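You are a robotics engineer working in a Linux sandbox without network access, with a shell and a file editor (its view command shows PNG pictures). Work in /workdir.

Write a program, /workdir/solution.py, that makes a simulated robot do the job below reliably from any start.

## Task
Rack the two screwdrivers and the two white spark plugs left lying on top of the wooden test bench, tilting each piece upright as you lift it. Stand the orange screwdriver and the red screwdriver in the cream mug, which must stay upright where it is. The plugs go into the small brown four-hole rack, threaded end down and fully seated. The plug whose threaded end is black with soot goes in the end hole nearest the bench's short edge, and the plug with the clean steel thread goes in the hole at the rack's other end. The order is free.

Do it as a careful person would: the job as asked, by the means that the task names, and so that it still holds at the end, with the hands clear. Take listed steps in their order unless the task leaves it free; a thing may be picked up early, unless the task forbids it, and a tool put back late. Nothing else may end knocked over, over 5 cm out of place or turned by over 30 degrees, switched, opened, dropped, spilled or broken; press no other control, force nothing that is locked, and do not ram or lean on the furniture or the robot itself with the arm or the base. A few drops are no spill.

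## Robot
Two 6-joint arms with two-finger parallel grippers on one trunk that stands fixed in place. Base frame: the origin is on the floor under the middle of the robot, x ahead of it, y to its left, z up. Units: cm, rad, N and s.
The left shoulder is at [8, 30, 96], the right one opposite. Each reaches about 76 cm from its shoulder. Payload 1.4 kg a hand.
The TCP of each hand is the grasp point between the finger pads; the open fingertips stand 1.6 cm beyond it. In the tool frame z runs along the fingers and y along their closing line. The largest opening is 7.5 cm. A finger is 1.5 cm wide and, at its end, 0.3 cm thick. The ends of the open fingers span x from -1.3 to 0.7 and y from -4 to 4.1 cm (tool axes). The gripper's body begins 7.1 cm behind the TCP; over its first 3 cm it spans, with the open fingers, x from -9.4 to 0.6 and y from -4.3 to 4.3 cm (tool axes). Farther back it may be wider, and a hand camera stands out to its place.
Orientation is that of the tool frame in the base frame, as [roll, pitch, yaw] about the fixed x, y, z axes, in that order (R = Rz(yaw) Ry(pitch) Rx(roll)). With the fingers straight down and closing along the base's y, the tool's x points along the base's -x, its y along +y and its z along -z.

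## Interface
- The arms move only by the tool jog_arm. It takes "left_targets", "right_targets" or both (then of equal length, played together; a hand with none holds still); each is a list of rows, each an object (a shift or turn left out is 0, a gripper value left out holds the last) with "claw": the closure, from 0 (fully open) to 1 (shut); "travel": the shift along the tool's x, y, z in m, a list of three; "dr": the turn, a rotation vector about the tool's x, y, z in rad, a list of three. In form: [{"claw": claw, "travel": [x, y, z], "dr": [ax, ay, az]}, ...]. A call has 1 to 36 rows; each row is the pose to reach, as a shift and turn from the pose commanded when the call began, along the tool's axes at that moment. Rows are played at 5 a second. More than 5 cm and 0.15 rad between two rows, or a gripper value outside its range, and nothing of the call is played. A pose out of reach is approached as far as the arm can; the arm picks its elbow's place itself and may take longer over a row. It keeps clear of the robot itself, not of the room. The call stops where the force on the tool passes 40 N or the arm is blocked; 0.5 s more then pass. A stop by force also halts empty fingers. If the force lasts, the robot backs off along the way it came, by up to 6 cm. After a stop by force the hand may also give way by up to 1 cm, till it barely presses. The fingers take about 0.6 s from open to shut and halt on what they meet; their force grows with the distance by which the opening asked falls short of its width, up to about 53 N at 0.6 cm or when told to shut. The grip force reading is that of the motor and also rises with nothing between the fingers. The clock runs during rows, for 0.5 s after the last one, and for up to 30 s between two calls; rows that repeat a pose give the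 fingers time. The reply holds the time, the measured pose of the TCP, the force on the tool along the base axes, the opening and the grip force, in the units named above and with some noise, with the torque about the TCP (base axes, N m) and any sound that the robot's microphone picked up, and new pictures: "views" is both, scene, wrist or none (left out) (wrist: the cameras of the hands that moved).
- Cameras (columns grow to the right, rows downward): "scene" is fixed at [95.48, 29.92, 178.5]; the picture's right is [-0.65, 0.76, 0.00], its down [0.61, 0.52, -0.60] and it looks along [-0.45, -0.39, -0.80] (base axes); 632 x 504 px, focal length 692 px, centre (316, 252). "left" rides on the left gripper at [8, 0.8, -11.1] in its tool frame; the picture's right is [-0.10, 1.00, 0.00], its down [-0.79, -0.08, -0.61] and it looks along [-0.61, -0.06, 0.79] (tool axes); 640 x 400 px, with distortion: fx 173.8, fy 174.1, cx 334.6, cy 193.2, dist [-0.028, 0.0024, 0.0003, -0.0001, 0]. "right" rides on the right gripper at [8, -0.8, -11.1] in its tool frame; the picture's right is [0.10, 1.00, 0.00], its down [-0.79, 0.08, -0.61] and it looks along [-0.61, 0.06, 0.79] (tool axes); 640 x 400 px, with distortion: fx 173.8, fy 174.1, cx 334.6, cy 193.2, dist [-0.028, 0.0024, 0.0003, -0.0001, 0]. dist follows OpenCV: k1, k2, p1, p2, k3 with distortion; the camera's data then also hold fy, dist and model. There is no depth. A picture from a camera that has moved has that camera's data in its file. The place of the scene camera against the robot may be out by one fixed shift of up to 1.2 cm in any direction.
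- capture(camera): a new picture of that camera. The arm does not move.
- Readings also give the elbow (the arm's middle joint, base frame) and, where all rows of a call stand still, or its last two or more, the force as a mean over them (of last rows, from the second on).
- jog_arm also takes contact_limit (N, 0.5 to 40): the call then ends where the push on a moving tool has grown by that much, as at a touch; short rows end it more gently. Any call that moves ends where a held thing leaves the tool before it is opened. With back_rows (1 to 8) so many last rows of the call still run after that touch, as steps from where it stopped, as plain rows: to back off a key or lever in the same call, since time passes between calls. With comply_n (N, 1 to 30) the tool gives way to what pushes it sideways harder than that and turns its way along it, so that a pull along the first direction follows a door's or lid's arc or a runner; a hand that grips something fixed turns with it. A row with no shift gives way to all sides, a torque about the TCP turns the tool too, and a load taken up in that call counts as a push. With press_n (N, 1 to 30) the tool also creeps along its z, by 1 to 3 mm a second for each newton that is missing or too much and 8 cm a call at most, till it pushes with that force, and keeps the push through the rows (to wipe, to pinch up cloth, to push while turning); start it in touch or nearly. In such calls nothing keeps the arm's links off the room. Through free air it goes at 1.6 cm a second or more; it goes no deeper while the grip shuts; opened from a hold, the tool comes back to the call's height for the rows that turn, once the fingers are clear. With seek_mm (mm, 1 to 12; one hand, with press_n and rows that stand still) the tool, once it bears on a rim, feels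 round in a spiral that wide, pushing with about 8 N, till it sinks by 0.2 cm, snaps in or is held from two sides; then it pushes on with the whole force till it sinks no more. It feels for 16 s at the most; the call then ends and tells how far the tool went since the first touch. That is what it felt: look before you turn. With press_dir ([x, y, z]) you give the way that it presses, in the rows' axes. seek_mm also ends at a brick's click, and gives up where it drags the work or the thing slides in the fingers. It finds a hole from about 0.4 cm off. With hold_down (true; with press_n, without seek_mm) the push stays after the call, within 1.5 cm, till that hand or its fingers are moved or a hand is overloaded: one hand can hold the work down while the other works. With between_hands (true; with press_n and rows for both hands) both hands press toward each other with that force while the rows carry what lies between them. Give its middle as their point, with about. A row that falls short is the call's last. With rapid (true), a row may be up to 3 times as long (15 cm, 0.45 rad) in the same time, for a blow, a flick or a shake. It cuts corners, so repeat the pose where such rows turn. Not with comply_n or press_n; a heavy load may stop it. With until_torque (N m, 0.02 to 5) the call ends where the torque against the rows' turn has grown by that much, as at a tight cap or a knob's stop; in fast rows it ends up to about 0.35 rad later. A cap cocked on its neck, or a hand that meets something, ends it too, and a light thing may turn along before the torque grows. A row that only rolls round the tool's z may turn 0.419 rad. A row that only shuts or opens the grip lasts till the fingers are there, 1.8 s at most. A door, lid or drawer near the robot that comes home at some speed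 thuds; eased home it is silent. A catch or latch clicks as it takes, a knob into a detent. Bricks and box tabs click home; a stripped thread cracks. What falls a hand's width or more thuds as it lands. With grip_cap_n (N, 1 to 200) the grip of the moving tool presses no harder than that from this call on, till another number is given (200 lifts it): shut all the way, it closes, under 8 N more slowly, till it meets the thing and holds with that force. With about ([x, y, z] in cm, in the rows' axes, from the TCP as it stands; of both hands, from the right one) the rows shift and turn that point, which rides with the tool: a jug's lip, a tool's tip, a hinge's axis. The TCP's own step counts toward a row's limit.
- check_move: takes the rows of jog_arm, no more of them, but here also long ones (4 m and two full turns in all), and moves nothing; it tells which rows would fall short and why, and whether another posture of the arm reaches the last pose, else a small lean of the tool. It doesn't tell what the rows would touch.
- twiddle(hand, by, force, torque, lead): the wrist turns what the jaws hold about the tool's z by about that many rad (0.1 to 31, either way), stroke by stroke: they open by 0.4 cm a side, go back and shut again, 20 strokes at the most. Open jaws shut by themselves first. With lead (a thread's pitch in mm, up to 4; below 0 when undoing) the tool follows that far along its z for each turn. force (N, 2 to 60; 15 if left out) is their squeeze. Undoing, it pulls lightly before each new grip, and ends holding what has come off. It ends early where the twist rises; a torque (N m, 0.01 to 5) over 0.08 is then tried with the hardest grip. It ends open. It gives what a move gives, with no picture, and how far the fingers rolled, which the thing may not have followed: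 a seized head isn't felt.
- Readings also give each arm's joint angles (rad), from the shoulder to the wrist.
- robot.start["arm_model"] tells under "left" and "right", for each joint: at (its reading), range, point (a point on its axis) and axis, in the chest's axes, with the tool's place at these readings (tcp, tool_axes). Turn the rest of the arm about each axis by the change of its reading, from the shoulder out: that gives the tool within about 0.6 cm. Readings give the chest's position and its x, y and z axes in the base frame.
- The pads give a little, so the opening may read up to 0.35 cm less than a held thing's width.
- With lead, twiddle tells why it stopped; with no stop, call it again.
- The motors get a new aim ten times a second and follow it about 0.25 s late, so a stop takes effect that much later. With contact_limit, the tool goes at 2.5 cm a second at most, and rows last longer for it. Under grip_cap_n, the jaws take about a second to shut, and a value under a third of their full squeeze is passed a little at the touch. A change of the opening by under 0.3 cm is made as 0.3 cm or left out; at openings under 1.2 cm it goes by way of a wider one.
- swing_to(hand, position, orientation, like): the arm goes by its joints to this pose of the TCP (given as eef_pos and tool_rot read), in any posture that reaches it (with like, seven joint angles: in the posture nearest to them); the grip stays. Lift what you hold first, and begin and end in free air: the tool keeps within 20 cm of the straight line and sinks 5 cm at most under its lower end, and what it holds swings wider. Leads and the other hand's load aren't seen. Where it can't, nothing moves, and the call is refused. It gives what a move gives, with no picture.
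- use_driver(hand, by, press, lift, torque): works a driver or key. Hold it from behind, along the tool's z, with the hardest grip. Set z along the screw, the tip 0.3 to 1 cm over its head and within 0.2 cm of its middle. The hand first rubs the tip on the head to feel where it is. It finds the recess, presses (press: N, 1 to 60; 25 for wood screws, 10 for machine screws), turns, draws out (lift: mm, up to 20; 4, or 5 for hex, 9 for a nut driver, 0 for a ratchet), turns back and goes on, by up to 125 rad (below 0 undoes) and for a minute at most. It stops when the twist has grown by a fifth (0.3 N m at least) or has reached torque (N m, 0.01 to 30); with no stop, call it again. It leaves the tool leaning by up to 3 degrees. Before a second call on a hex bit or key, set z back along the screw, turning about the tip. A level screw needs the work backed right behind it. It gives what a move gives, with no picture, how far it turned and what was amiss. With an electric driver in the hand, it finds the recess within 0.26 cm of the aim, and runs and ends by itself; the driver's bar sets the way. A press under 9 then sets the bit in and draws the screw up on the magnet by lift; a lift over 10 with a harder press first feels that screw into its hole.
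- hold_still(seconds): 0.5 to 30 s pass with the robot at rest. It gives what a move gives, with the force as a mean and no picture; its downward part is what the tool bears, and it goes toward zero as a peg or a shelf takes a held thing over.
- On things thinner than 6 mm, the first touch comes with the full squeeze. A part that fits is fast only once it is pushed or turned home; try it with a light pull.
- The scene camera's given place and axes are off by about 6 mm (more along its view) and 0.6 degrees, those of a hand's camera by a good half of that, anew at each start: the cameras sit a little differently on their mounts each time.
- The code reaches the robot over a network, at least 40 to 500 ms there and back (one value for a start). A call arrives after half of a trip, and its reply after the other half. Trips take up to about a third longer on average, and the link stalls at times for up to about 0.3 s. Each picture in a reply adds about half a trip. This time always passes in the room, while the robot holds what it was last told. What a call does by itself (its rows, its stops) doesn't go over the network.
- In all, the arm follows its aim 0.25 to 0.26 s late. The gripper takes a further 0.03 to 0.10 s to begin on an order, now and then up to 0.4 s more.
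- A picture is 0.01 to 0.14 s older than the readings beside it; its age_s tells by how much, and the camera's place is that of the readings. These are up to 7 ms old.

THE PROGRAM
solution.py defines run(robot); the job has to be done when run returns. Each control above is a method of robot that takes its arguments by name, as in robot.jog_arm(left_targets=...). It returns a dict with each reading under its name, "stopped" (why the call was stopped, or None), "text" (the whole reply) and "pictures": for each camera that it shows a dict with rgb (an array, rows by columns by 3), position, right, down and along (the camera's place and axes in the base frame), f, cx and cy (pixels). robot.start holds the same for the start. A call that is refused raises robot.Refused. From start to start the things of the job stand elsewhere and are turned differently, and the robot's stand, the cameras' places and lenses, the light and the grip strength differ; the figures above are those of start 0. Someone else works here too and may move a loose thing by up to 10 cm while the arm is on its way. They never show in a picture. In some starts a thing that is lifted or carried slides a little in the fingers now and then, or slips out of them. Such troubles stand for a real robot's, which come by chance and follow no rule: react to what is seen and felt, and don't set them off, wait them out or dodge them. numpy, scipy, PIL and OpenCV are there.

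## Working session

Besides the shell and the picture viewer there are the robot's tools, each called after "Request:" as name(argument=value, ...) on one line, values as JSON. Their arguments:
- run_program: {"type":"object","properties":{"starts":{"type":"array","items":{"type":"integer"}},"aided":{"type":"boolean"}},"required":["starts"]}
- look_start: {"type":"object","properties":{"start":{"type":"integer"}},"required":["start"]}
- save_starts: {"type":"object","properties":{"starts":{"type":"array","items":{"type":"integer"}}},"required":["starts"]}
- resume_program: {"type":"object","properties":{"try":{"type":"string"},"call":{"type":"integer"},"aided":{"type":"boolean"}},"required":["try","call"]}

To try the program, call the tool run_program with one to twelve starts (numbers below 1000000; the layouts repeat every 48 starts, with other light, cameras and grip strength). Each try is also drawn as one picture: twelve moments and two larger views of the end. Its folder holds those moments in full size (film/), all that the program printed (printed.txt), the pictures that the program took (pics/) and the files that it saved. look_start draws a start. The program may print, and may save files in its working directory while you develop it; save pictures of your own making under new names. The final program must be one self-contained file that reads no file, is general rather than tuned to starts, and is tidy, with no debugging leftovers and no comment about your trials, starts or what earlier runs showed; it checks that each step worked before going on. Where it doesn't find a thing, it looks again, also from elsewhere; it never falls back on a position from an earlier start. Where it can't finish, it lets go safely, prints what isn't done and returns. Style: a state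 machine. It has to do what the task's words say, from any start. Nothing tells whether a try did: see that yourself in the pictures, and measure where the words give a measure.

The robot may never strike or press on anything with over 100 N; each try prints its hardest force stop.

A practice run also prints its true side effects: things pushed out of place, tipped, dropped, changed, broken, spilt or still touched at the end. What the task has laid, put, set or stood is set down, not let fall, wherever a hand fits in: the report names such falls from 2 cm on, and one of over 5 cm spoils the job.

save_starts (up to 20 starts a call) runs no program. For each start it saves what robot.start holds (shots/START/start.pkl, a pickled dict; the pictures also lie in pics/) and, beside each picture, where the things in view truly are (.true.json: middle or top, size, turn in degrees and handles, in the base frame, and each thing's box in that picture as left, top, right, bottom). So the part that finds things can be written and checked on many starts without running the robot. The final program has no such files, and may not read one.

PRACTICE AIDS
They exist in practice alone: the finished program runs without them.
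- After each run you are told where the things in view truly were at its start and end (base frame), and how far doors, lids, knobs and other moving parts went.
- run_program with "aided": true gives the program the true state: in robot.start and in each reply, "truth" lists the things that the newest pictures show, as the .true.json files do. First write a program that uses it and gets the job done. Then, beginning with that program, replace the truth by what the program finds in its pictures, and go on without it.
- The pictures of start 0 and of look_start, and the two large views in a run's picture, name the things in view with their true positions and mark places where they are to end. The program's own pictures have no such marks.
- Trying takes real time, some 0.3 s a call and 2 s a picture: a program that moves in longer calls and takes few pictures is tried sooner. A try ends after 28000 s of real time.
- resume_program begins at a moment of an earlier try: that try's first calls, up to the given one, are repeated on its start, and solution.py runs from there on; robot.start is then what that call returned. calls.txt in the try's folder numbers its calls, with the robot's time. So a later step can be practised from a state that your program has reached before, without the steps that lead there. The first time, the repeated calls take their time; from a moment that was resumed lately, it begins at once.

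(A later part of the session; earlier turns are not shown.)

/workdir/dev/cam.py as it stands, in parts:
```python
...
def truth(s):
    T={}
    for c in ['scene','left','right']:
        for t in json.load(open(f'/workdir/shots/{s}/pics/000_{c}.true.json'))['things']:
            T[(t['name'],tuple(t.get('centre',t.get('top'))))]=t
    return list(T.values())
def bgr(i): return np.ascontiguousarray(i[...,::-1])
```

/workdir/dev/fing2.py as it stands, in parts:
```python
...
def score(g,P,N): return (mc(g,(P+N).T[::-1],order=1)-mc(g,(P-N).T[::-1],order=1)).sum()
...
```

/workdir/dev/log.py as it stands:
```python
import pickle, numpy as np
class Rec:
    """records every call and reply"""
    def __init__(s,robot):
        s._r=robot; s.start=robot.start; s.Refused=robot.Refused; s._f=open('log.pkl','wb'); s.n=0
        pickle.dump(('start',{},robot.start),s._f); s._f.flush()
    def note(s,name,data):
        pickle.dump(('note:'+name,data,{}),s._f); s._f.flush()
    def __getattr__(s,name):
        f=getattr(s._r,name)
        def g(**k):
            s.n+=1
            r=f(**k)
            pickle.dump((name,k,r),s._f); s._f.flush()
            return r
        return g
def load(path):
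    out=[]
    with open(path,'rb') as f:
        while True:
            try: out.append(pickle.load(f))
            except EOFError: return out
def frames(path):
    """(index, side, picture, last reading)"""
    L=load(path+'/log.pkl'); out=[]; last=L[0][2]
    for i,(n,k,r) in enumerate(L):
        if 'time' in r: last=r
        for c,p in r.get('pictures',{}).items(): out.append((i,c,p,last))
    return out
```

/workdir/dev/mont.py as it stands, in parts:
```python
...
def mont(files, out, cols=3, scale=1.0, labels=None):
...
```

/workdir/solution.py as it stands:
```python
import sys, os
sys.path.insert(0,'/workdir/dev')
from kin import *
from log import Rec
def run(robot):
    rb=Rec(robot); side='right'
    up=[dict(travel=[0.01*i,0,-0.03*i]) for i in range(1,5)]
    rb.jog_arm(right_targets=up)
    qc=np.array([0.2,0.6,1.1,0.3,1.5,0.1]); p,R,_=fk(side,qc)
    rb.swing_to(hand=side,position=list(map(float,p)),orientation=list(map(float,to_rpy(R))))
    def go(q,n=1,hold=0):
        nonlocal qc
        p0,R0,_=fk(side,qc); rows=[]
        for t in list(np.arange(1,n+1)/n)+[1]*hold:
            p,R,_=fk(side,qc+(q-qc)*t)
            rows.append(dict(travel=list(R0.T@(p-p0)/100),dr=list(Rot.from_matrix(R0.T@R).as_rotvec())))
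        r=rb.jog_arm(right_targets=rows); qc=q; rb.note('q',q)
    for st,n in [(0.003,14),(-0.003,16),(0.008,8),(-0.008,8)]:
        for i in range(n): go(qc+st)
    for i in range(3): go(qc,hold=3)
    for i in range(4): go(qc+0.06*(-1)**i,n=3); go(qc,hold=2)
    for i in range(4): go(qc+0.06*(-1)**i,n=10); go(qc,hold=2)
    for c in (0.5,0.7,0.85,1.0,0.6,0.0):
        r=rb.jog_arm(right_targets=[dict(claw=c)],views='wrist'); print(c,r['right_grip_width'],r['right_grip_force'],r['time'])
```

```bash
mkdir -p /workdir/dev/src; cd /workdir/dev/src; cat > 1_geometry.py <<'E'
"""Stand two screwdrivers in the mug and seat two spark plugs in their rack.

The joint readings are some degrees off, so the hand cameras first find their true pose against the
bench's wood grain, and a filter learns each arm's errors from that. Every piece is then looked at,
gripped, tilted upright and lowered into its place. A piece that no hand can both pick up and stand
up with one grip is first laid down where one can. Lengths are in cm, angles in rad, and poses are
4 x 4 matrices in the base frame.
"""
import copy
import itertools
from dataclasses import dataclass

import cv2
import numpy as np
from scipy.spatial.transform import Rotation

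UP = np.array([0.0, 0.0, 1.0])
BENCH = 86.0
SIDES = ("right", "left")


# ----------------------------------------------------------------------------------------------
# Geometry
# ----------------------------------------------------------------------------------------------

def length(v):
    return np.linalg.norm(v, axis=-1)


def unit(v):
    return v / np.maximum(length(v), 1e-9)[..., None]


def dot(a, b):
    return (a * b).sum(-1)


def level(angle):
    """The horizontal unit vector with that heading."""
    return np.stack([np.cos(angle), np.sin(angle), np.zeros(np.shape(angle))], -1)


def heading(v):
    return np.arctan2(v[..., 1], v[..., 0])


def skew(v):
    return np.cross(np.eye(3), v)


def spin(axis, angle):
    """Rotation matrices about one coordinate axis."""
    i, j = (axis + 1) % 3, (axis + 2) % 3
    matrix = np.zeros(np.shape(angle) + (3, 3))
    matrix[..., axis, axis] = 1
    matrix[..., i, i] = matrix[..., j, j] = np.cos(angle)
    matrix[..., j, i] = np.sin(angle)
    matrix[..., i, j] = -np.sin(angle)
    return matrix


def turn_of(rotvec):
    return Rotation.from_rotvec(rotvec).as_matrix()


def rotvec_of(matrix):
    return Rotation.from_matrix(matrix).as_rotvec()


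def pose_of(rotation, origin):
    pose = np.zeros(np.broadcast_shapes(np.shape(rotation)[:-2], np.shape(origin)[:-1]) + (4, 4))
    pose[..., :3, :3], pose[..., :3, 3], pose[..., 3, 3] = rotation, origin, 1
    return pose


def frame(origin, z, x):
    """The pose with this z axis whose x axis is as near to x as can be."""
    z = unit(z)
    x = unit(x - z * dot(x, z)[..., None])
    return pose_of(np.stack(np.broadcast_arrays(x, np.cross(z, x), z), -1), origin)


def shifted(pose, shift):
    return pose_of(pose[..., :3, :3], pose[..., :3, 3] + shift)


def carry(pose, points):
    """Points given in a pose's frame, in the frame around it."""
    return points @ np.swapaxes(pose[..., :3, :3], -1, -2) + pose[..., None, :3, 3]


def combinations(*choices):
    """One flat array for each list of choices, together holding every combination."""
    return [grid.ravel() for grid in np.meshgrid(*choices, indexing="ij")]


def climb(score, start, spread, rounds=10, count=120):
    """Maximise a batched score by drawing ever closer around the best draws."""
    rng = np.random.default_rng(0)
    best, root = np.array(start, float), np.diag(np.array(spread, float))
    for _ in range(rounds):
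        draws = best + rng.normal(size=(count, len(best))) @ root.T
        draws[0] = best
        elite = draws[np.argsort(-score(draws))[:count // 8]]
        scatter = (elite - best).T @ (elite - best) / len(elite)
        root = np.linalg.cholesky(0.8 * scatter + 0.15 * root @ root.T)
        best = elite.mean(0)
    return best, float(score(best[None])[0])


# ----------------------------------------------------------------------------------------------
# Arm kinematics
# ----------------------------------------------------------------------------------------------

MIRROR = {"right": 1, "left": -1}
ARM_BASE = {"right": np.array([6.0, -30.0, 96.0]), "left": np.array([6.0, 30.0, 96.0])}
SHOULDER, UPPER_ARM, FOREARM, ELBOW_BEND, WRIST_LINK = 2.0, 26.4, 25.224, 0.2402, 7.4
WRIST_TO_TCP = np.array([4.4, 0.0, 16.64])
JOINT_LOW = np.array([-2.583, -1.536, 0.035, -1.536, 0.035, -2.059])
JOINT_HIGH = np.array([3.019, 2.059, 3.054, 1.536, 3.107, 2.059])
FULL_OPENING = 7.5


def chain(side, q):
    """The tool pose for joint angles, with a point on each joint's axis and its direction."""
    m = MIRROR[side]
    q = np.moveaxis(np.asarray(q, float), -1, 0)
    swivel = spin(2, m * q[0])
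    shoulder = ARM_BASE[side] + SHOULDER * swivel[..., 0]
    elbow = shoulder + UPPER_ARM * (swivel @ spin(1, q[1]))[..., 2]
    knuckle = elbow + FOREARM * (swivel @ spin(1, q[1] + q[2] - ELBOW_BEND))[..., 2]
    link = swivel @ spin(1, q[1] + q[2] + q[3])
    wrist = knuckle + WRIST_LINK * link[..., 2]
    tool = link @ spin(0, m * (q[4] - np.pi / 2)) @ spin(2, m * q[5])
    base = np.broadcast_to(ARM_BASE[side], wrist.shape)
    pitch = swivel[..., 1]
    points = np.stack([base, shoulder, elbow, knuckle, wrist, wrist], -2)
    axes = np.stack([m * swivel[..., 2], pitch, pitch, pitch, m * link[..., 0], m * tool[..., 2]], -2)
    return pose_of(tool, wrist + tool @ WRIST_TO_TCP), points, axes


def solve(side, pose):
    """Elbow-up joint angles for tool poses; out of reach, the elbow comes out straight."""
    m = MIRROR[side]
    wrist = pose[..., :3, 3] - pose[..., :3, :3] @ WRIST_TO_TCP - ARM_BASE[side]
    swivel = heading(wrist)
    tool = spin(2, -swivel) @ pose[..., :3, :3]
    pitch = (np.arctan2(tool[..., 0, 2], tool[..., 2, 2]) + np.pi / 4) % (2 * np.pi) - np.pi / 4
    hand = spin(1, -pitch) @ tool
    out = length(wrist[..., :2]) - SHOULDER - WRIST_LINK * np.sin(pitch)
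    rise = wrist[..., 2] - WRIST_LINK * np.cos(pitch)
    span = (out ** 2 + rise ** 2 - UPPER_ARM ** 2 - FOREARM ** 2) / (2 * UPPER_ARM * FOREARM)
    fold = np.arccos(np.clip(span, -1, 1))
    shoulder = np.arctan2(out, rise) - np.arctan2(FOREARM * np.sin(fold), UPPER_ARM + FOREARM * np.cos(fold))
    elbow = fold + ELBOW_BEND
    swing = np.pi / 2 - m * np.arcsin(np.clip(tool[..., 1, 2], -1, 1))
    roll = m * np.arctan2(-hand[..., 0, 1], hand[..., 0, 0])
    return np.stack([m * swivel, shoulder, elbow, pitch - shoulder - elbow, swing, roll], -1)


def joint_margin(q):
    """How far the joints are from their stops and the elbow from being straight."""
    stops = np.minimum(q - JOINT_LOW, JOINT_HIGH - q).min(-1)
    return np.minimum(stops, 0.5 * (q[..., 2] - ELBOW_BEND - 0.16))


def joint_load(side, q):
    """The weight's torque on each joint, as a share of the most that joint bears."""
    tool, points, axes = chain(side, q)
    hand = carry(tool, np.array([[-4.2, 0.0, -9.0]]))
    masses = np.concatenate([points[..., 2:5, :], hand], -2)
    weights = np.array([1.05, 0.85, 0.4, 0.7]) * (np.arange(4) >= np.arange(6)[:, None] - 2)
    moment = weights @ masses - weights.sum(1)[:, None] * points
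    return dot(axes, np.cross(moment, -UP)) / np.array([1.0, 100.0, 60.0, 15.0, 10.0, 10.0])


E
cat > 2_calibration.py <<'E'
# ----------------------------------------------------------------------------------------------
# Cameras and their calibration
# ----------------------------------------------------------------------------------------------

class Camera:
    """A picture with the lens and the pose it was taken from."""

    def __init__(self, name, picture):
        self.name, self.rgb = name, np.asarray(picture["rgb"])[..., :3].astype(np.float32)
        self.pose = frame(np.array(picture["position"], float), np.array(picture["along"], float),
                          np.array(picture["right"], float))
        self.focal = np.array([picture["f"], picture.get("fy", picture["f"])], float)
        self.centre = np.array([picture["cx"], picture["cy"]], float)
        self.distortion = np.array(picture.get("dist", np.zeros(5)), float)

    @property
    def eye(self):
        return self.pose[:3, 3]

    def at(self, pose):
        moved = copy.copy(self)
        moved.pose = pose
        return moved

    def distort(self, flat):
        k1, k2, p1, p2, k3 = self.distortion
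        r2 = dot(flat, flat)[..., None]
        tangential = np.array([p2, p1])
        return flat * (1 + r2 * (k1 + r2 * (k2 + r2 * k3)) + 2 * dot(flat, tangential)[..., None]) + r2 * tangential

    def project(self, points):
        local = (points - self.eye) @ self.pose[:3, :3]
        flat = np.clip(local[..., :2] / np.maximum(local[..., 2:], 1e-3), -3, 3)
        return self.distort(flat) * self.focal + self.centre

    def rays(self, pixels):
        seen = (np.asarray(pixels, float) - self.centre) / self.focal
        flat = seen
        for _ in range(8):
            flat = flat + seen - self.distort(flat)
        return np.concatenate([flat, np.ones_like(flat[..., :1])], -1) @ self.pose[:3, :3].T

    def on_plane(self, pixels, height):
        rays = self.rays(pixels)
        return self.eye + rays * (height - self.eye[2]) / np.minimum(rays[..., 2:], -1e-3)

    def shows(self, pixels):
        """Which pixels are in the picture and not taken up by the camera's own hand."""
        inside = ((pixels > 1) & (pixels < np.array(self.rgb.shape[1::-1]) - 2)).all(-1)
        if self.name == "scene":
            return inside
        across, down = np.moveaxis((pixels - self.centre) / self.focal, -1, 0)
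        return inside & ~((down > -0.2) & (np.abs(across) < np.minimum(0.55 + 0.9 * down, 0.85)))


def blur(image, sigma):
    return cv2.GaussianBlur(image, (0, 0), sigma)


def sample(image, pixels):
    """Image values at (column, row) positions of any array shape."""
    flat = np.asarray(pixels, np.float32).reshape(-1, 2)
    padded = np.resize(flat, (-(-len(flat) // 1024), 1024, 2))
    values = cv2.remap(image, padded, None, cv2.INTER_LINEAR)
    return values.reshape((-1,) + image.shape[2:])[:len(flat)].reshape(np.shape(pixels)[:-1] + image.shape[2:])


CELL = 0.2
GRID = np.stack(combinations(np.arange(30, 100, CELL), np.arange(-55, 40, CELL), [BENCH]), -1)
GRID = GRID.reshape(round(70 / CELL), -1, 3)
GRAIN_BANDS = ((0.8, 3.0), (0.4, 1.5), (0.17, 0.8))
GRAIN_WEIGHTS = np.array([(0.6, 1.0), (1.0, 0.8), (1.0, 0.3)])


def cell_of(points):
    """The (column, row) of places in images laid over GRID."""
    return (points[..., 1::-1] - GRID[0, 0, 1::-1]) / CELL


def grain(camera):
    """The wood's pattern in brightness and hue, and its weight, over GRID; from coarse to fine."""
    pixels = camera.project(GRID)
    distance = length(GRID - camera.eye)
    depth = (GRID - camera.eye) @ camera.pose[:3, 2]
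    footprint = distance * np.abs(depth) / (camera.eye[2] - BENCH) / camera.focal[0] + 1e-6
    soften = np.clip(CELL / footprint / 3 - 0.3, 0, 1)[..., None].astype(np.float32)
    top = sample(camera.rgb, pixels) * (1 - soften) + sample(blur(camera.rgb, 1.3), pixels) * soften
    logs = np.log(top + 4)
    light, smooth = logs.mean(2), blur(logs, 1.0)
    warm, yellow = smooth[..., 0] - smooth[..., 1], smooth[..., 1] - smooth[..., 2]
    wood = camera.shows(pixels) & (depth > 0.4 * distance) & (top.max(2) < 250) & (smooth.mean(2) > 3.6)
    wood &= (warm > 0.08) & (warm < 0.5) & (yellow > 0.08) & (yellow < 0.65)
    edges = np.hypot(*np.gradient(blur(light, 0.8))) > 0.075
    wood &= cv2.dilate(edges.astype(np.uint8), np.ones((5, 5))) == 0
    wood = cv2.morphologyEx(wood.astype(np.uint8), cv2.MORPH_OPEN, np.ones((7, 7)))
    wood = cv2.erode(wood, np.ones((3, 3))).astype(np.float32)
    channels = np.dstack([light, logs[..., 0] - logs[..., 2]])

    def mean(values, width):
        return blur(values * wood[..., None], width / CELL) / (blur(wood, width / CELL)[..., None] + 1e-4)

    layers = []
    for fine, coarse in GRAIN_BANDS:
        band = (mean(channels, fine) - mean(channels, coarse)) * wood[..., None]
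        band = np.clip(band / np.sqrt(mean(band * band, 2.5 * coarse) + 0.004 ** 2), -2.5, 2.5)
        weight = wood * np.clip(1.5 - footprint / (3.5 * fine), 0, 1)
        layers.append(np.dstack([band, weight]).astype(np.float32))
    return layers


def nudged(pose, step):
    """Camera poses after a small turn about the eye and a shift, both along the base axes."""
    return pose_of(turn_of(step[..., :3]) @ pose[..., :3, :3], pose[..., :3, 3] + step[..., 3:])


def nudge_between(start, end):
    return np.concatenate([rotvec_of(end[..., :3, :3] @ start[:3, :3].T), end[..., :3, 3] - start[:3, 3]], -1)


class BenchMap:
    """The wood grain as the scene camera shows it; hand cameras find their pose against it."""

    def __init__(self, camera):
        self.camera = camera
        self.layers = []
        for layer in grain(camera):
            inner = cv2.erode((layer[..., 2] > 0).astype(np.uint8), np.ones((3, 3)))[..., None]
            slopes = np.dstack(np.gradient(layer[..., :2], CELL, axis=(0, 1))) * inner
            self.layers.append((layer, slopes.astype(np.float32)))
        self.place(camera.pose)

    def place(self, scene_pose):
        """Take a better pose of the scene camera into account."""
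        corners = GRID[[0, 0, -1, -1], [0, -1, 0, -1]]
        cells = cell_of(self.camera.on_plane(self.camera.at(scene_pose).project(corners), BENCH))
        self.warp = cv2.getPerspectiveTransform(corners[:, :2].astype(np.float32), cells.astype(np.float32))
        self.eye = scene_pose[:3, 3]

    def compare(self, band, patch, poses, with_scene=False):
        """For each pose: the correlation, its significance and the normal equations for a nudge."""
        rays, seen, weight, share = patch
        rays = rays @ np.swapaxes(poses[:, :3, :3], 1, 2)
        rays *= (BENCH - poses[:, None, 2:3, 3]) / np.minimum(rays[..., 2:], -0.3)
        points = poses[:, None, :3, 3] + rays
        cells = cv2.perspectiveTransform(np.ascontiguousarray(points[..., :2]), self.warp)
        known, slopes = (sample(image, cells) for image in self.layers[band])
        weight = (weight * known[..., 2] * share)[..., None] * GRAIN_WEIGHTS[band]
        known = known[..., :2]
        match = (weight * seen * known).sum((1, 2)) / np.sqrt(
            (weight * seen ** 2).sum((1, 2)) * (weight * known ** 2).sum((1, 2)) + 1e-9)

        def sensitivity(ray):
            gx, gy = slopes[..., :2], slopes[..., 2:]
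            gz = -(gx * ray[..., 0:1] + gy * ray[..., 1:2]) / np.minimum(ray[..., 2:], -1e-3)
            slope = np.stack([gx, gy, gz], -1)
            return np.concatenate([np.cross(ray[:, :, None], slope), slope], -1).reshape(len(poses), -1, 6)

        jacobian = sensitivity(rays)
        if with_scene:
            jacobian = np.concatenate([jacobian, -sensitivity(points - self.eye)], -1)
        gain = np.clip(match, 0.3, 1)[:, None, None]
        error = (seen - gain * known).reshape(len(poses), -1, 1)
        weighted = jacobian * (weight.reshape(error.shape) / (1 + error ** 2 / 4))
        information = 0.8 * gain * np.swapaxes(weighted, 1, 2) @ jacobian
        return match, match * np.sqrt(weight.sum((1, 2))), information, (weighted * error).sum(1)

    @staticmethod
    def patch(camera, layers, band, count):
        """Some of the wood that a camera sees: its rays, pattern, weights and independent share."""
        values = layers[band].reshape(-1, 3)
        usable = np.flatnonzero(values[:, 2] > 0.2)
        if len(usable) < 400:
            return None
        chosen = np.random.default_rng(0).choice(usable, min(count, len(usable)), replace=False)
        rays = (GRID.reshape(-1, 3)[chosen] - camera.eye) @ camera.pose[:3, :3]
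        share = len(usable) * (CELL / (5 * GRAIN_BANDS[band][0])) ** 2 / len(chosen)
        return rays, values[chosen, :2], values[chosen, 2], share

    def locate(self, camera, covariance):
        """The pose that fits a picture and what it tells of both cameras' nudges; None if none fits."""
        prior = np.linalg.inv(covariance)
        lost = np.trace(covariance[:3, :3]) > 0.03 ** 2
        steps = np.random.default_rng(1).multivariate_normal(np.zeros(6), covariance, 60 if lost else 8)
        steps[0] = 0
        poses = nudged(camera.pose, steps)
        layers, laid_from = grain(camera), camera
        for band, count, keep in ((0, 500, 14), (1, 1500, 4), (2, 4000, 1), (2, 8000, 1))[0 if lost else 1:]:
            if lost and len(poses) == 1:
                laid_from = camera.at(poses[0])
                layers = grain(laid_from)
            patch = self.patch(laid_from, layers, band, count)
            if patch is None:
                return None
            for _ in range(8):
                _, significance, information, pull = self.compare(band, patch, poses)
                off = nudge_between(camera.pose, poses)
                poses = nudged(poses, np.linalg.solve(information + prior, (pull - off @ prior)[..., None])[..., 0])
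            poses = poses[np.argsort(dot(off @ prior, off) - significance * np.abs(significance))[:keep]]
        match, significance, information, pull = self.compare(2, patch, poses, with_scene=True)
        self.last = (match[0], significance[0])  # dev
        if match[0] < 0.42 or significance[0] < 6:
            return None
        return poses[0], information[0], pull[0]


FINGER_BACK = np.array([(0.56, 4.06, 1.48), (0.55, 4.13, 1.17), (0.54, 4.33, 0.15), (0.53, 4.50, -0.88),
                        (0.51, 4.89, -1.91), (0.50, 5.35, -2.94), (0.49, 5.80, -3.97), (0.47, 6.24, -4.99)])
FINGER_BELLY = np.array([(-0.86, 3.86, 1.48), (-1.19, 3.86, 1.07), (-2.00, 3.86, 0.25), (-2.67, 3.86, -0.78),
                         (-3.36, 3.86, -1.81), (-3.99, 3.86, -2.83)])


def finger_shift(camera, light):
    """How far a hand camera sits from its stated place, told by the outline of the open fingers.

    The camera's pose is in the tool frame, and light is the log brightness with the bench behind.
    """
    def contrast(shifts):
        total = 0
        for mirror, (edge, outward) in itertools.product((1, -1), ((FINGER_BACK, 1), (FINGER_BELLY, -1))):
            corners = camera.project(edge * [1, mirror, 1] - shifts[:, None])
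            steps = np.diff(corners, axis=1)
            normals = unit(steps)[..., ::-1] * [1, -1] * mirror * outward
            for part in (0.17, 0.5, 0.83):
                pixels = corners[:, :-1] + part * steps
                total = total + (sample(image, pixels + normals) - sample(image, pixels - normals)).sum(1)
        return total

    shift = np.zeros(3)
    for sigma, spread in ((2.0, 0.4), (0.7, 0.1)):
        image = blur(light, sigma)
        shift, _ = climb(contrast, shift, [spread] * 3, count=240)
    return shift


class Calibration:
    """A Kalman filter for the scene camera's pose and for what the arms' readings leave out."""

    PARTS = {"offset": [0.03] * 6, "sag": [0.012] * 6, "play": [0.003] * 6,
             "camera turn": [0.006] * 3, "camera shift": [0.35] * 3, "base shift": [0.15] * 3}
    SCENE_SPREAD = [0.008] * 3 + [1.0] * 3
    PICTURE_NOISE = np.diag([0.001] * 3 + [0.04] * 3 + [0.0] * 6) ** 2

    def __init__(self, scene, mounts):
        self.map, self.mounts = BenchMap(scene), mounts
        spread, self.index = list(self.SCENE_SPREAD), {}
        for side, (part, sigmas) in itertools.product(SIDES, self.PARTS.items()):
            self.index[side, part] = np.arange(len(sigmas)) + len(spread)
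            spread += sigmas
        self.state, self.covariance = np.zeros(len(spread)), np.diag(spread) ** 2
        self.seen_at = {side: np.zeros(6) for side in SIDES}

    def part(self, side, name):
        return self.state[self.index[side, name]]

    def scene_pose(self):
        return nudged(self.map.camera.pose, self.state[:6])

    def freeze_scene(self):
        self.covariance[:6] = self.covariance[:, :6] = 0

    def play_left(self, side, q):
        """The share of the joints' play that still holds this far from the last picture."""
        return np.exp(-length(q - self.seen_at[side]) / 0.8)

    def joint_error(self, side, q):
        return (self.part(side, "offset") + self.part(side, "sag") * joint_load(side, q)
                + self.part(side, "play") * self.play_left(side, q)[..., None])

    def chain(self, side, q):
        """The true chain of an arm whose joints read q."""
        tool, points, axes = chain(side, q + self.joint_error(side, q))
        shift = self.part(side, "base shift")
        return shifted(tool, shift), points + shift, axes

    def joints(self, side, pose):
        """What the joints read when the tool truly has this pose."""
        true = solve(side, shifted(pose, -self.part(side, "base shift")))
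        q = true - self.joint_error(side, true - self.part(side, "offset"))
        return np.where(true[..., 2:3] > ELBOW_BEND + 0.1, q, true)

    def camera_pose(self, side, q):
        """A hand camera's true pose, and how a change of the state would nudge it."""
        tool, points, axes = self.chain(side, q)
        mount = np.concatenate([self.part(side, "camera turn"), self.part(side, "camera shift")])
        pose = tool @ nudged(self.mounts[side], mount)
        joints = np.hstack([axes, np.cross(axes, pose[:3, 3] - points)]).T
        turned, nothing = tool[:3, :3], np.zeros((3, 3))
        effects = {"offset": joints, "sag": joints * joint_load(side, q), "play": joints,
                   "camera turn": np.vstack([turned, nothing]), "camera shift": np.vstack([nothing, turned]),
                   "base shift": np.vstack([nothing, np.eye(3)])}
        jacobian = np.zeros((6, len(self.state)))
        for part, effect in effects.items():
            jacobian[:, self.index[side, part]] = effect
        return pose, jacobian

    def absorb(self, jacobian, information, pull):
        spread = self.covariance @ jacobian.T
        gain = spread @ np.linalg.inv(np.eye(len(pull)) + information @ jacobian @ spread)
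        self.state = self.state + gain @ pull
        self.covariance = self.covariance - gain @ information @ spread.T
        self.covariance = (self.covariance + self.covariance.T) / 2

    def see_fingers(self, cameras):
        side = cameras[0].name
        light = np.mean([np.log(camera.rgb[..., 0] + 20) for camera in cameras], 0)
        shift = finger_shift(cameras[0].at(self.mounts[side]), light)
        jacobian = np.zeros((3, len(self.state)))
        jacobian[:, self.index[side, "camera shift"]] = np.eye(3)
        jacobian[:, self.index[side, "camera turn"]] = skew(self.mounts[side][:3, 3] + UP)
        information = np.eye(3) / 0.05 ** 2
        self.absorb(jacobian, information, information @ (shift - jacobian @ self.state))

    def see_bench(self, camera, q):
        """Learn from a hand camera's picture taken at readings q; tells whether the grain matched."""
        side = camera.name
        play, kept = self.index[side, "play"], self.play_left(side, q)
        self.state[play] *= kept
        self.covariance[play] *= kept
        self.covariance[:, play] *= kept
        self.covariance[play, play] += (1 - kept ** 2) * np.square(self.PARTS["play"])
        self.seen_at[side] = q
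        expected, jacobian = self.camera_pose(side, q)
        doubt = jacobian @ self.covariance @ jacobian.T + self.PICTURE_NOISE[:6, :6] + self.covariance[:6, :6]
        found = self.map.locate(camera.at(expected), 2 * doubt)
        if found is None:
            return False
        pose, information, pull = found
        self.innovation = nudge_between(expected, pose)  # dev
        pull = pull + information[:, :6] @ nudge_between(expected, pose)
        soften = np.linalg.inv(np.eye(12) + information @ self.PICTURE_NOISE)
        self.absorb(np.vstack([jacobian, np.eye(6, len(self.state))]), soften @ information, soften @ pull)
        self.map.place(self.scene_pose())
        return True


E
cd ..; cat > build.py <<'E'
import glob,sys,re
def source(dev=True):
    t=''.join(open(f).read() for f in sorted(glob.glob('/workdir/dev/src/[0-9]_*.py')))
    if not dev: t=''.join(l for l in t.splitlines(True) if not l.rstrip().endswith('# dev'))
    return t.rstrip()+'\n'
open('/workdir/dev/sol.py','w').write(source())
if __name__=='__main__':
    mode=sys.argv[1] if len(sys.argv)>1 else 'none'
    if mode=='final': open('/workdir/solution.py','w').write(source(False))
    elif mode!='none': open('/workdir/solution.py','w').write(source()+'\n\n'+open(f'/workdir/dev/shim_{mode}.py').read())
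E
cat > t_cal.py <<'E'
import build,sys,time
from sol import *
from log import load,frames
np.set_printoptions(suppress=True,linewidth=200,precision=2)
def mounts(st): return {s:np.linalg.inv(pose_of(Rotation.from_euler('xyz',st[s+'_tool_rot']).as_matrix(),np.array(st[s+'_eef_pos'])))@Camera(s,st['pictures'][s]).pose for s in SIDES}
def calibrate(run,verbose=False):
    F=frames('../runs/'+run); st=load('../runs/'+run+'/log.pkl')[0][2]
    sc=[f for f in F if f[1]=='scene'][1]
    C=Calibration(Camera('scene',sc[2]),mounts(st)); W=[f for f in F if f[1]!='scene' and f[0]>sc[0]]
    for s in SIDES: C.see_fingers([Camera(s,f[2]) for f in W if f[1]==s][:4])
    R=[f for f in W if f[1]=='right'];Lf=[f for f in W if f[1]=='left']
    order=R[:16:4]+Lf[:16:4]; order+=[f for f in W if not any(f is g for g in order)]
    inn=[];cams=[]
    for k,(i,s,p,l) in enumerate(order):
        q=np.delete(l[s+'_joint angles'],2); t=time.time(); ok=C.see_bench(Camera(s,p),q)
        cams.append(Camera(s,p).at(C.camera_pose(s,q)[0]))
        if verbose: print(i,s,ok,np.array(C.map.last),np.degrees(C.innovation[:3]),C.innovation[3:],round(time.time()-t,2))
        if ok and k>=8: inn.append(C.innovation)
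        if k in(7,len(order)-1): print('  scene',np.degrees(C.state[:3]),C.state[3:6],'sd',np.sqrt(np.diag(C.covariance))[:6]*([57.3]*3+[1]*3),C.part('right','base shift'),C.part('left','base shift'))
    inn=np.array(inn); print(run,len(inn),'of',len(order)-8,'rms',np.degrees(np.sqrt((inn[:,:3]**2).mean(0))),np.sqrt((inn[:,3:]**2).mean(0)))
    return C,cams,Camera('scene',sc[2]).at(C.scene_pose())
if __name__=='__main__':
    import pickle
    out={}
    for run in ['004_start0','004_start3','004_start17','004_start26']:
        C,cams,sc=calibrate(run,run=='004_start3' and len(sys.argv)>1); out[run]=[(c.name,c.pose,c.rgb.astype(np.uint8),c.focal,c.centre,c.distortion) for c in [sc]+cams]
    pickle.dump(out,open('cams.pkl','wb'))
E
time python t_cal.py
```

```text
  scene [ 0.12  0.07 -0.57] [-0.52  0.55  0.06] sd [0.16 0.16 0.25 0.4  0.49 0.49] [ 0.05 -0.06  0.03] [-0.04  0.05 -0.  ]
  scene [ 0.19  0.15 -0.44] [-0.03  0.77  0.65] sd [0.07 0.08 0.2  0.22 0.35 0.23] [ 0.03 -0.26 -0.03] [-0.03  0.24 -0.04]
004_start0 27 of 35 rms [0.21 0.16 0.27] [0.11 0.13 0.1 ]
  scene [0.55 0.05 0.22] [-1.02 -0.27 -0.51] sd [0.16 0.15 0.26 0.38 0.44 0.51] [-0.03 -0.09  0.01] [0.05 0.1  0.02]
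  scene [0.55 0.07 0.23] [-0.79 -0.09 -0.19] sd [0.07 0.07 0.21 0.23 0.34 0.2 ] [-0.04 -0.04  0.06] [0.06 0.04 0.  ]
004_start3 28 of 36 rms [0.21 0.17 0.29] [0.11 0.16 0.12]
  scene [ 0.06 -0.22  0.12] [ 0.86 -0.54 -0.38] sd [0.16 0.19 0.28 0.42 0.44 0.57] [-0.01  0.08  0.05] [-0.01 -0.06  0.03]
  scene [ 0.01 -0.27  0.12] [ 0.66 -0.56 -0.56] sd [0.06 0.06 0.21 0.24 0.19 0.19] [-0.01  0.11  0.02] [-0.  -0.1  0. ]
004_start17 27 of 36 rms [0.18 0.13 0.33] [0.1 0.1 0.1]
  scene [-0.24  0.24 -0.51] [-1.11 -1.79 -0.12] sd [0.09 0.08 0.25 0.49 0.41 0.33] [ 0.17 -0.03  0.05] [-0.15  0.07 -0.03]
  scene [-0.15  0.22 -0.93] [-1.81 -2.15 -0.38] sd [0.04 0.04 0.2  0.33 0.32 0.16] [ 0.25  0.06 -0.02] [-0.21 -0.01  0.06]
004_start26 23 of 30 rms [0.2  0.51 0.24] [0.19 0.16 0.23]
real	0m46.971s
user	0m45.441s
sys	0m2.322s
```

```bash
cd /workdir/dev; cat > geo.py <<'E'
import build,pickle
from sol import *
from cam import truth,bgr; from mont import mont
D=pickle.load(open('cams.pkl','rb'))
def mk(t):
    c=Camera.__new__(Camera); c.name,c.pose,rgb,c.focal,c.centre,c.distortion=t; c.rgb=rgb.astype(np.float32); return c
def strip(c,o,ax,lo,hi,w,k=50):
    v=unit(o-c.eye); n=unit(np.cross(ax,v))
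    S,T=np.meshgrid(np.arange(lo,hi,1/k),np.arange(-w,w,1/k))
    px=c.project(o+S[...,None]*ax+T[...,None]*n).astype(np.float32)
    im=bgr(np.clip(cv2.remap(c.rgb,px,None,cv2.INTER_CUBIC),0,255).astype(np.uint8))
    for s in np.arange(np.ceil(lo),hi): 
        for t in np.arange(-int(w),w): cv2.circle(im,(int((s-lo)*k),int((t+w)*k)),1,(0,255,0),-1)
    return im,np.degrees(np.arcsin(v@ax))
if __name__=='__main__':
  ims=[];lab=[]
  for name in ['fouled spark plug','spare spark plug']:
    cand=[]
    for run in D:
        t=[t for t in truth(int(run[9:])) if t['name']==name][0]; o=np.array(t['centre']); a=level(np.radians(t['yaw']+90))
        for c in map(mk,D[run][1:]):
            if c.shows(c.project(o+np.outer([-4,0,4],a))).all() and unit(o-c.eye)@c.pose[:3,2]>.5 and abs(unit(o-c.eye)@a)<.35:
                cand.append((length(o-c.eye)*np.sqrt(unit(o-c.eye)@c.pose[:3,2]),run,c,o,a))
    for d,run,c,o,a in sorted(cand,key=lambda x:x[0])[:4]:
        im,an=strip(c,o,a,-5,5,2); ims.append(im); lab.append('%s d%.0f a%.0f'%(run,d,an))
  cand=[]
  for run in D:
    t=[t for t in truth(int(run[9:])) if t['name']=='first plug rack hole'][0]
    for k in range(4):
      o=np.array(t['top'])+[5*k,0,0]
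      for c in map(mk,D[run][1:]):
        if c.shows(c.project(o+np.outer([-1,0,4],UP))).all() and unit(o-c.eye)@c.pose[:3,2]>.5: cand.append((length(o-c.eye)*(1+abs(unit(o-c.eye)[2])),run,c,o))
  for d,run,c,o in sorted(cand,key=lambda x:x[0])[:4]:
        im,an=strip(c,o,UP,-3,7,2.6); ims.append(im); lab.append('%s d%.0f a%.0f'%(run,length(o-c.eye),an))
  mont(ims,'m1.png',4,0.95,lab)
E
python geo.py
```

```text
(no output)
```

View /workdir/dev/m1.png

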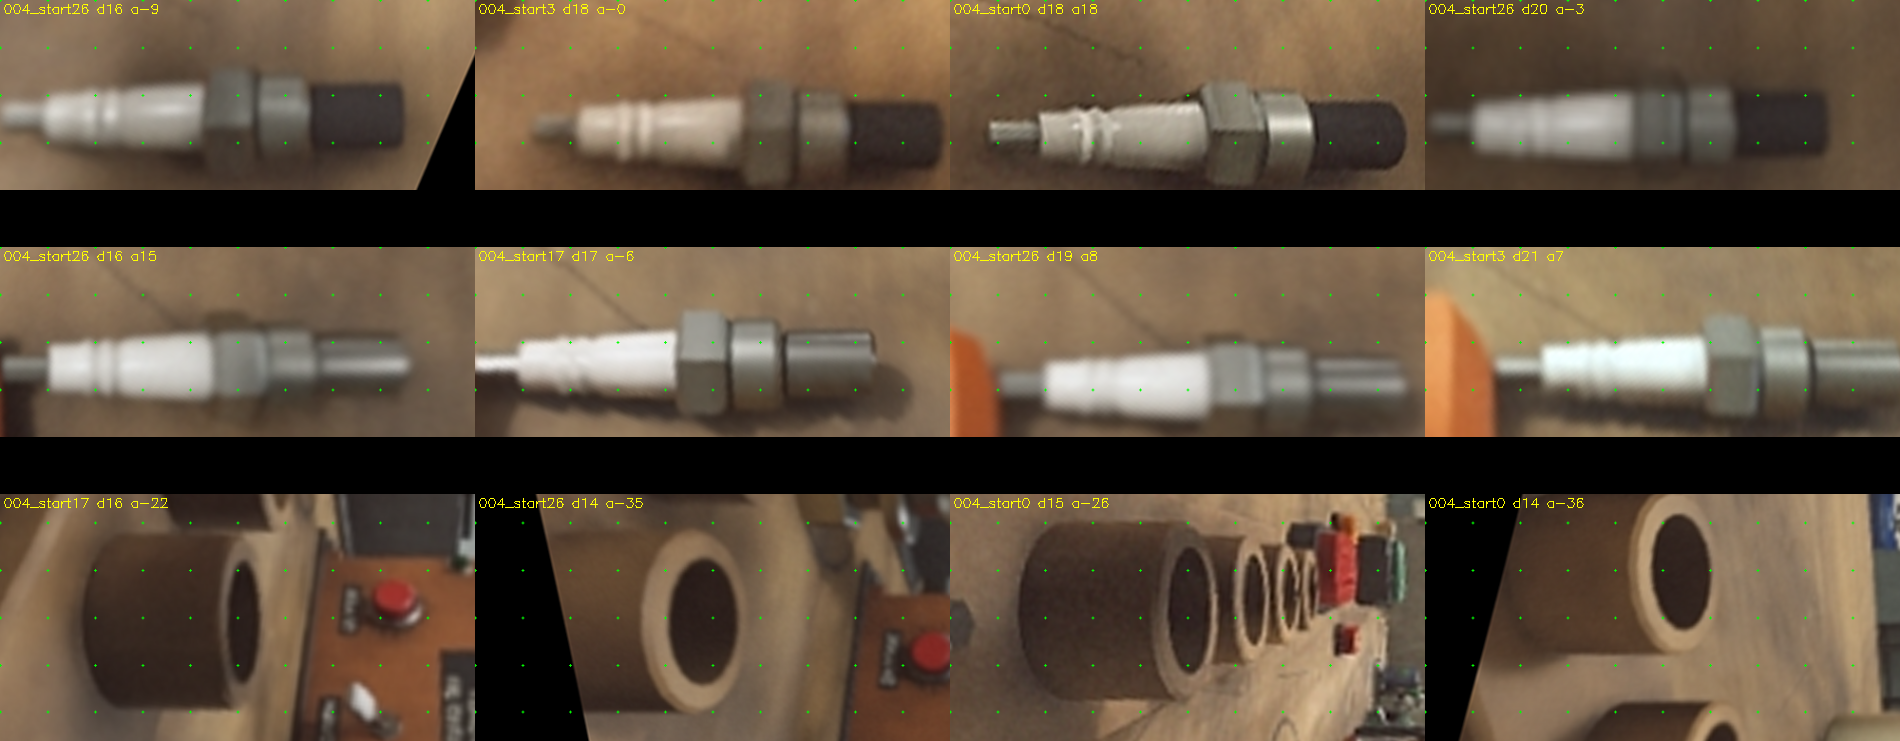

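```bash
cd /workdir/dev; python - <<'E'
from t_cal import *
C,cams,sc=calibrate('004_start26',True)
for s in SIDES: print(s,[ (k,(C.part(s,k)*(57.3 if 'shift' not in k else 1)).round(1)) for k in C.PARTS])
L=load('../runs/004_start26/log.pkl'); prev={}
for i,(n,k,r) in enumerate(L):
    for t in r.get('truth',[]):
        if any(w in t['name'] for w in ('spark plug','mug')):
            if prev.get(t['name'])!=t.get('centre'): print(i,t['name'],t['centre']); prev[t['name']]=t['centre']
E
```

```text
7 right True [ 0.81 30.71] [-1.58  2.48  1.07] [1.18 1.33 0.08] 0.47
20 right True [ 0.71 21.1 ] [-1.25  0.45 -0.28] [-0.15 -0.06 -0.33] 0.47
32 right True [ 0.67 17.01] [ 0.44  0.32 -0.02] [ 0.01  0.08 -0.05] 0.24
44 right True [ 0.78 27.75] [ 0.12  0.27 -0.15] [-0.07 -0.12 -0.01] 0.25
78 left True [ 0.72 20.94] [-1.15 -0.07  0.13] [-1.55  0.05 -0.28] 0.49
90 left True [ 0.67 22.35] [-0.08  0.    0.32] [ 0.   -0.22  0.21] 0.25
102 left False [ 0.67 22.35] [-0.08  0.    0.32] [ 0.   -0.22  0.21] 0.19
114 left False [ 0.67 22.35] [-0.08  0.    0.32] [ 0.   -0.22  0.21] 0.17
  scene [-0.24  0.24 -0.51] [-1.11 -1.79 -0.12] sd [0.09 0.08 0.25 0.49 0.41 0.33] [ 0.17 -0.03  0.05] [-0.15  0.07 -0.03]
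10 right True [ 0.74 26.3 ] [-0.3   0.11 -0.12] [-0.06 -0.25 -0.24] 0.25
13 right False [ 0.74 26.3 ] [-0.3   0.11 -0.12] [-0.06 -0.25 -0.24] 0.17
17 right True [ 0.77 25.42] [-0.2   0.15 -0.25] [ 0.01 -0.16 -0.02] 0.25
23 right False [0.16 2.38] [-0.2   0.15 -0.25] [ 0.01 -0.16 -0.02] 0.25
26 right True [ 0.73 17.  ] [ 0.03 -1.95  0.14] [0.79 0.31 0.99] 0.25
29 right True [ 0.75 24.24] [-0.51  0.31  0.06] [-0.17 -0.04 -0.16] 0.25
35 right True [ 0.71 24.88] [ 0.25  0.74 -0.15] [-0.13  0.07 -0.16] 0.33
38 right True [ 0.75 24.32] [-0.22  0.07  0.11] [-0.06  0.05 -0.02] 0.25
41 right True [ 0.59 12.23] [ 0.2   0.07 -0.48] [-0.08 -0.06  0.11] 0.24
47 right True [ 0.53 15.19] [-0.32 -0.15 -0.06] [-0.12  0.23  0.15] 0.25
50 right False [ 0.53 15.19] [-0.32 -0.15 -0.06] [-0.12  0.23  0.15] 0.18
54 right True [ 0.74 22.96] [-0.05  0.25 -0.22] [-0.06 -0.06  0.08] 0.26
57 right True [ 0.5  12.64] [-0.16 -0.04  0.25] [ 0.2   0.04 -0.03] 0.26
60 right False [-0.72 -0.19] [-0.16 -0.04  0.25] [ 0.2   0.04 -0.03] 0.24
63 right True [ 0.83 31.94] [ 0.34  0.75 -0.14] [-0.02 -0.11 -0.01] 0.26
66 right True [ 0.5  12.13] [ 0.04 -0.2  -0.2 ] [0.04 0.06 0.19] 0.26
69 right True [0.76 8.98] [ 0.03 -0.14  0.13] [0.06 0.08 0.16] 0.23
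72 right True [ 0.82 27.78] [-0.06 -0.18 -0.34] [-0.07 -0.2   0.04] 0.25
81 left False [ 0.82 27.78] [-0.06 -0.18 -0.34] [-0.07 -0.2   0.04] 0.2
84 left True [ 0.7  21.45] [ 0.16 -0.13 -0.14] [-0.2   0.16  0.17] 0.25
87 left True [0.59 6.88] [ 0.21 -0.31 -0.07] [ 0.14  0.16 -0.09] 0.25
93 left True [ 0.74 22.28] [-0.12 -0.12  0.25] [ 0.15 -0.03 -0.06] 0.25
96 left False [ 0.74 22.28] [-0.12 -0.12  0.25] [ 0.15 -0.03 -0.06] 0.2
99 left True [ 0.78 22.47] [ 0.03 -0.08 -0.17] [-0.06 -0.14 -0.07] 0.26
105 left True [ 0.69 17.88] [0.02 0.28 0.31] [ 0.1   0.41 -0.01] 0.27
108 left False [ 0.69 17.88] [0.02 0.28 0.31] [ 0.1   0.41 -0.01] 0.18
111 left True [ 0.69 19.37] [0.05 0.02 0.18] [0.   0.15 0.05] 0.26
117 left True [ 0.69 19.06] [ 0.01  0.04 -0.08] [-0.02  0.01  0.06] 0.26
120 left True [ 0.71 17.42] [ 0.02 -0.14 -0.17] [ 0.1  -0.03  0.  ] 0.26
123 left True [ 0.78 32.54] [ 0.1  -0.67  0.56] [ 0.   -0.08  0.01] 0.26
  scene [-0.15  0.22 -0.93] [-1.81 -2.15 -0.38] sd [0.04 0.04 0.2  0.33 0.32 0.16] [ 0.25  0.06 -0.02] [-0.21 -0.01  0.06]
004_start26 23 of 30 rms [0.2  0.51 0.24] [0.19 0.16 0.23]
right [('offset', array([-1. ,  0.1, -0.9,  2.9,  0.9, -0.8])), ('sag', array([ 0. ,  0.6,  0.3,  0.9, -0.2, -0. ])), ('play', array([-0.1, -0. ,  0. ,  0. ,  0.1,  0.1])), ('camera turn', array([ 0.1, -0.3, -0.2])), ('camera shift', array([-0.3,  0.1,  0.3])), ('base shift', array([ 0.3,  0.1, -0. ]))]
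left [('offset', array([ 0.7, -0.5,  0.3, -0.6, -0.3,  1. ])), ('sag', array([ 0. ,  0.4,  0.1,  0.5, -0. ,  0. ])), ('play', array([-0.1,  0.1, -0. , -0.1,  0.1,  0.2])), ('camera turn', array([ 0.4, -0.2, -0. ])), ('camera shift', array([-0.6,  0.2,  0.5])), ('base shift', array([-0.2, -0. ,  0.1]))]
0 spare spark plug [57.0, -21.0, 87.0]
0 mug [81.5, -15.8, 90.7]
0 fouled spark plug [45.0, -19.1, 87.0]
0 test bench spark plug drawer [70.0, -23.7, 73.8]
```

```bash
cd /workdir/dev; cat > t_cal2.py <<'E'
from t_cal import *
import pickle
out={}
for run in ['004_start0','004_start3','004_start17','004_start26']:
    C,cams,sc=calibrate(run)
    F=frames('../runs/'+run); rows=[]
    for i,s,p,l in F:
        if s=='scene' or i<5: continue
        q=np.delete(l[s+'_joint angles'],2); C.state[C.index[s,'play']]=0
        e,J=C.camera_pose(s,q); f=C.map.locate(Camera(s,p).at(e),np.diag([.02]*3+[.6]*3)**2)
        if f is None: continue
        d=nudge_between(e,f[0]); Jq=J[:,C.index[s,'offset']]; W=np.diag([1/.002]*3+[1/.08]*3)
        dq=np.linalg.solve((W@Jq).T@(W@Jq)+np.eye(6)/.02**2,(W@Jq).T@W@d)
        rows.append((s,i,q,joint_load(s,q),dq+C.joint_error(s,q),dq,p['age_s']))
    out[run]=rows
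pickle.dump(out,open('jerr.pkl','wb'))
for r in out['004_start26']:
    if r[0]=='right': print(r[1],r[2],r[3],np.degrees(r[4]))
E
python t_cal2.py | grep -v scene; python - <<'E'
import pickle,numpy as np,cv2
D=pickle.load(open('/workdir/dev/jerr.pkl','rb'))
W,H=300,210; im=np.full((H*4,W*6,3),255,np.uint8)
for a,(run,rows) in enumerate(D.items()):
    for j in range(6):
        cv2.rectangle(im,(j*W,a*H),(j*W+W,a*H+H),(0,0,0),1); cv2.line(im,(j*W+100,a*H),(j*W+100,a*H+H),(200,200,200),1)
        for k in range(-4,5): cv2.line(im,(j*W,a*H+H//2-k*22),(j*W+W,a*H+H//2-k*22),(225,225,225) if k else (120,120,120),1)
        for r in rows:
            x=r[3][j] if j else r[2][0]
            cv2.circle(im,(int(j*W+100+x*150),int(a*H+H/2-np.degrees(r[4][j])*22)),2,(0,0,255) if r[0]=='right' else (255,0,0),-1)
cv2.imwrite('/workdir/dev/m1.png',im)
E
```

```text
004_start0 27 of 35 rms [0.21 0.16 0.27] [0.11 0.13 0.1 ]
004_start3 28 of 36 rms [0.21 0.17 0.29] [0.11 0.16 0.12]
004_start17 27 of 36 rms [0.18 0.13 0.33] [0.1 0.1 0.1]
004_start26 23 of 30 rms [0.2  0.51 0.24] [0.19 0.16 0.23]
7 [ 0.41  0.53  1.39  1.27  1.96 -1.79] [ 0.    0.88  0.81 -0.04 -0.22 -0.  ] [-0.86  0.48 -0.5   2.63  0.84 -0.68]
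10 [0.63 0.26 1.79 0.07 1.86 0.17] [ 0.    0.8   0.98  0.75 -0.08  0.  ] [-1.14  0.51 -0.13  3.2   1.01 -1.01]
17 [ 0.36  0.74  1.04  1.27  1.58 -1.71] [ 0.    1.04  0.84  0.09 -0.02  0.  ] [-1.12  0.8  -0.67  3.15  0.89 -0.7 ]
20 [0.73 0.4  1.64 0.26 2.25 0.5 ] [ 0.    0.88  0.95  0.61 -0.22  0.  ] [-1.05  0.67 -0.54  3.41  0.83 -1.1 ]
23 [ 0.06  1.06  0.5   0.23  1.15 -0.09] [0.   1.3  1.01 0.84 0.05 0.  ] [-1.06  0.3   2.98  3.52  1.13 -0.54]
26 [-0.02  0.17  1.72  1.11  1.94  1.89] [ 0.    0.65  0.85  0.12 -0.18 -0.  ] [-0.65  0.45 -2.05  2.7   0.77 -0.54]
29 [0.76 0.51 1.36 0.63 2.4  0.8 ] [ 0.    0.95  0.93  0.46 -0.31 -0.  ] [-0.86  0.56 -0.44  3.1   0.9  -1.06]
32 [ 0.47  0.36  1.64 -0.11  1.97  0.13] [ 0.    0.89  1.01  0.83 -0.06  0.  ] [-1.13  0.57 -0.38  3.37  0.79 -0.85]
35 [0.11 0.2  1.71 0.95 1.76 1.37] [ 0.    0.68  0.88  0.24 -0.08 -0.  ] [-0.98  0.36 -0.28  3.15  0.58 -0.68]
38 [0.75 0.52 1.36 0.65 2.36 0.79] [ 0.    0.95  0.93  0.46 -0.3  -0.  ] [-0.86  0.69 -0.55  3.24  0.91 -0.99]
41 [ 0.21  0.66  1.19  0.02  1.03 -0.15] [0.   1.1  1.02 0.81 0.08 0.  ] [-0.89 -0.03  0.87  2.56  1.49 -0.25]
44 [-0.11  0.48  1.32  1.36  1.16 -1.61] [ 0.    0.86  0.81 -0.02  0.2  -0.  ] [-0.94  0.67 -0.72  3.06  0.73 -0.66]
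47 [ 0.38  0.9   0.76  0.54  1.28 -0.21] [0.   1.21 0.99 0.71 0.09 0.  ] [-0.6   0.61 -0.62  3.83  1.49 -0.74]
54 [ 0.07  0.91  0.61  1.25  1.48 -0.2 ] [ 0.    1.15  0.86  0.32  0.04 -0.  ] [-1.04  0.76 -0.74  3.42  0.9  -0.67]
57 [ 0.4   0.74  1.15  0.12  1.4  -0.08] [0.   1.14 1.02 0.81 0.04 0.  ] [-0.99  1.09 -1.22  4.05  0.71 -1.08]
63 [-0.    0.37  1.44  1.24  1.49  1.59] [ 0.    0.79  0.84  0.08  0.06 -0.  ] [-1.11  0.73 -0.83  3.51  0.61 -0.74]
66 [ 0.37  0.74  1.18  0.11  1.28 -0.14] [ 0.    1.14  1.01  0.79  0.07 -0.  ] [-0.87  0.63 -0.53  3.31  1.21 -0.52]
69 [0.26 0.93 0.71 0.07 1.76 0.02] [ 0.    1.25  1.03  0.88 -0.01  0.  ] [-0.96  1.01 -1.34  4.04  0.72 -0.7 ]
72 [ 0.58  0.74  1.02  1.48  1.79 -1.91] [ 0.    1.01  0.8  -0.08 -0.13 -0.  ] [-1.09  0.42 -0.34  2.65  1.03 -0.53]
```

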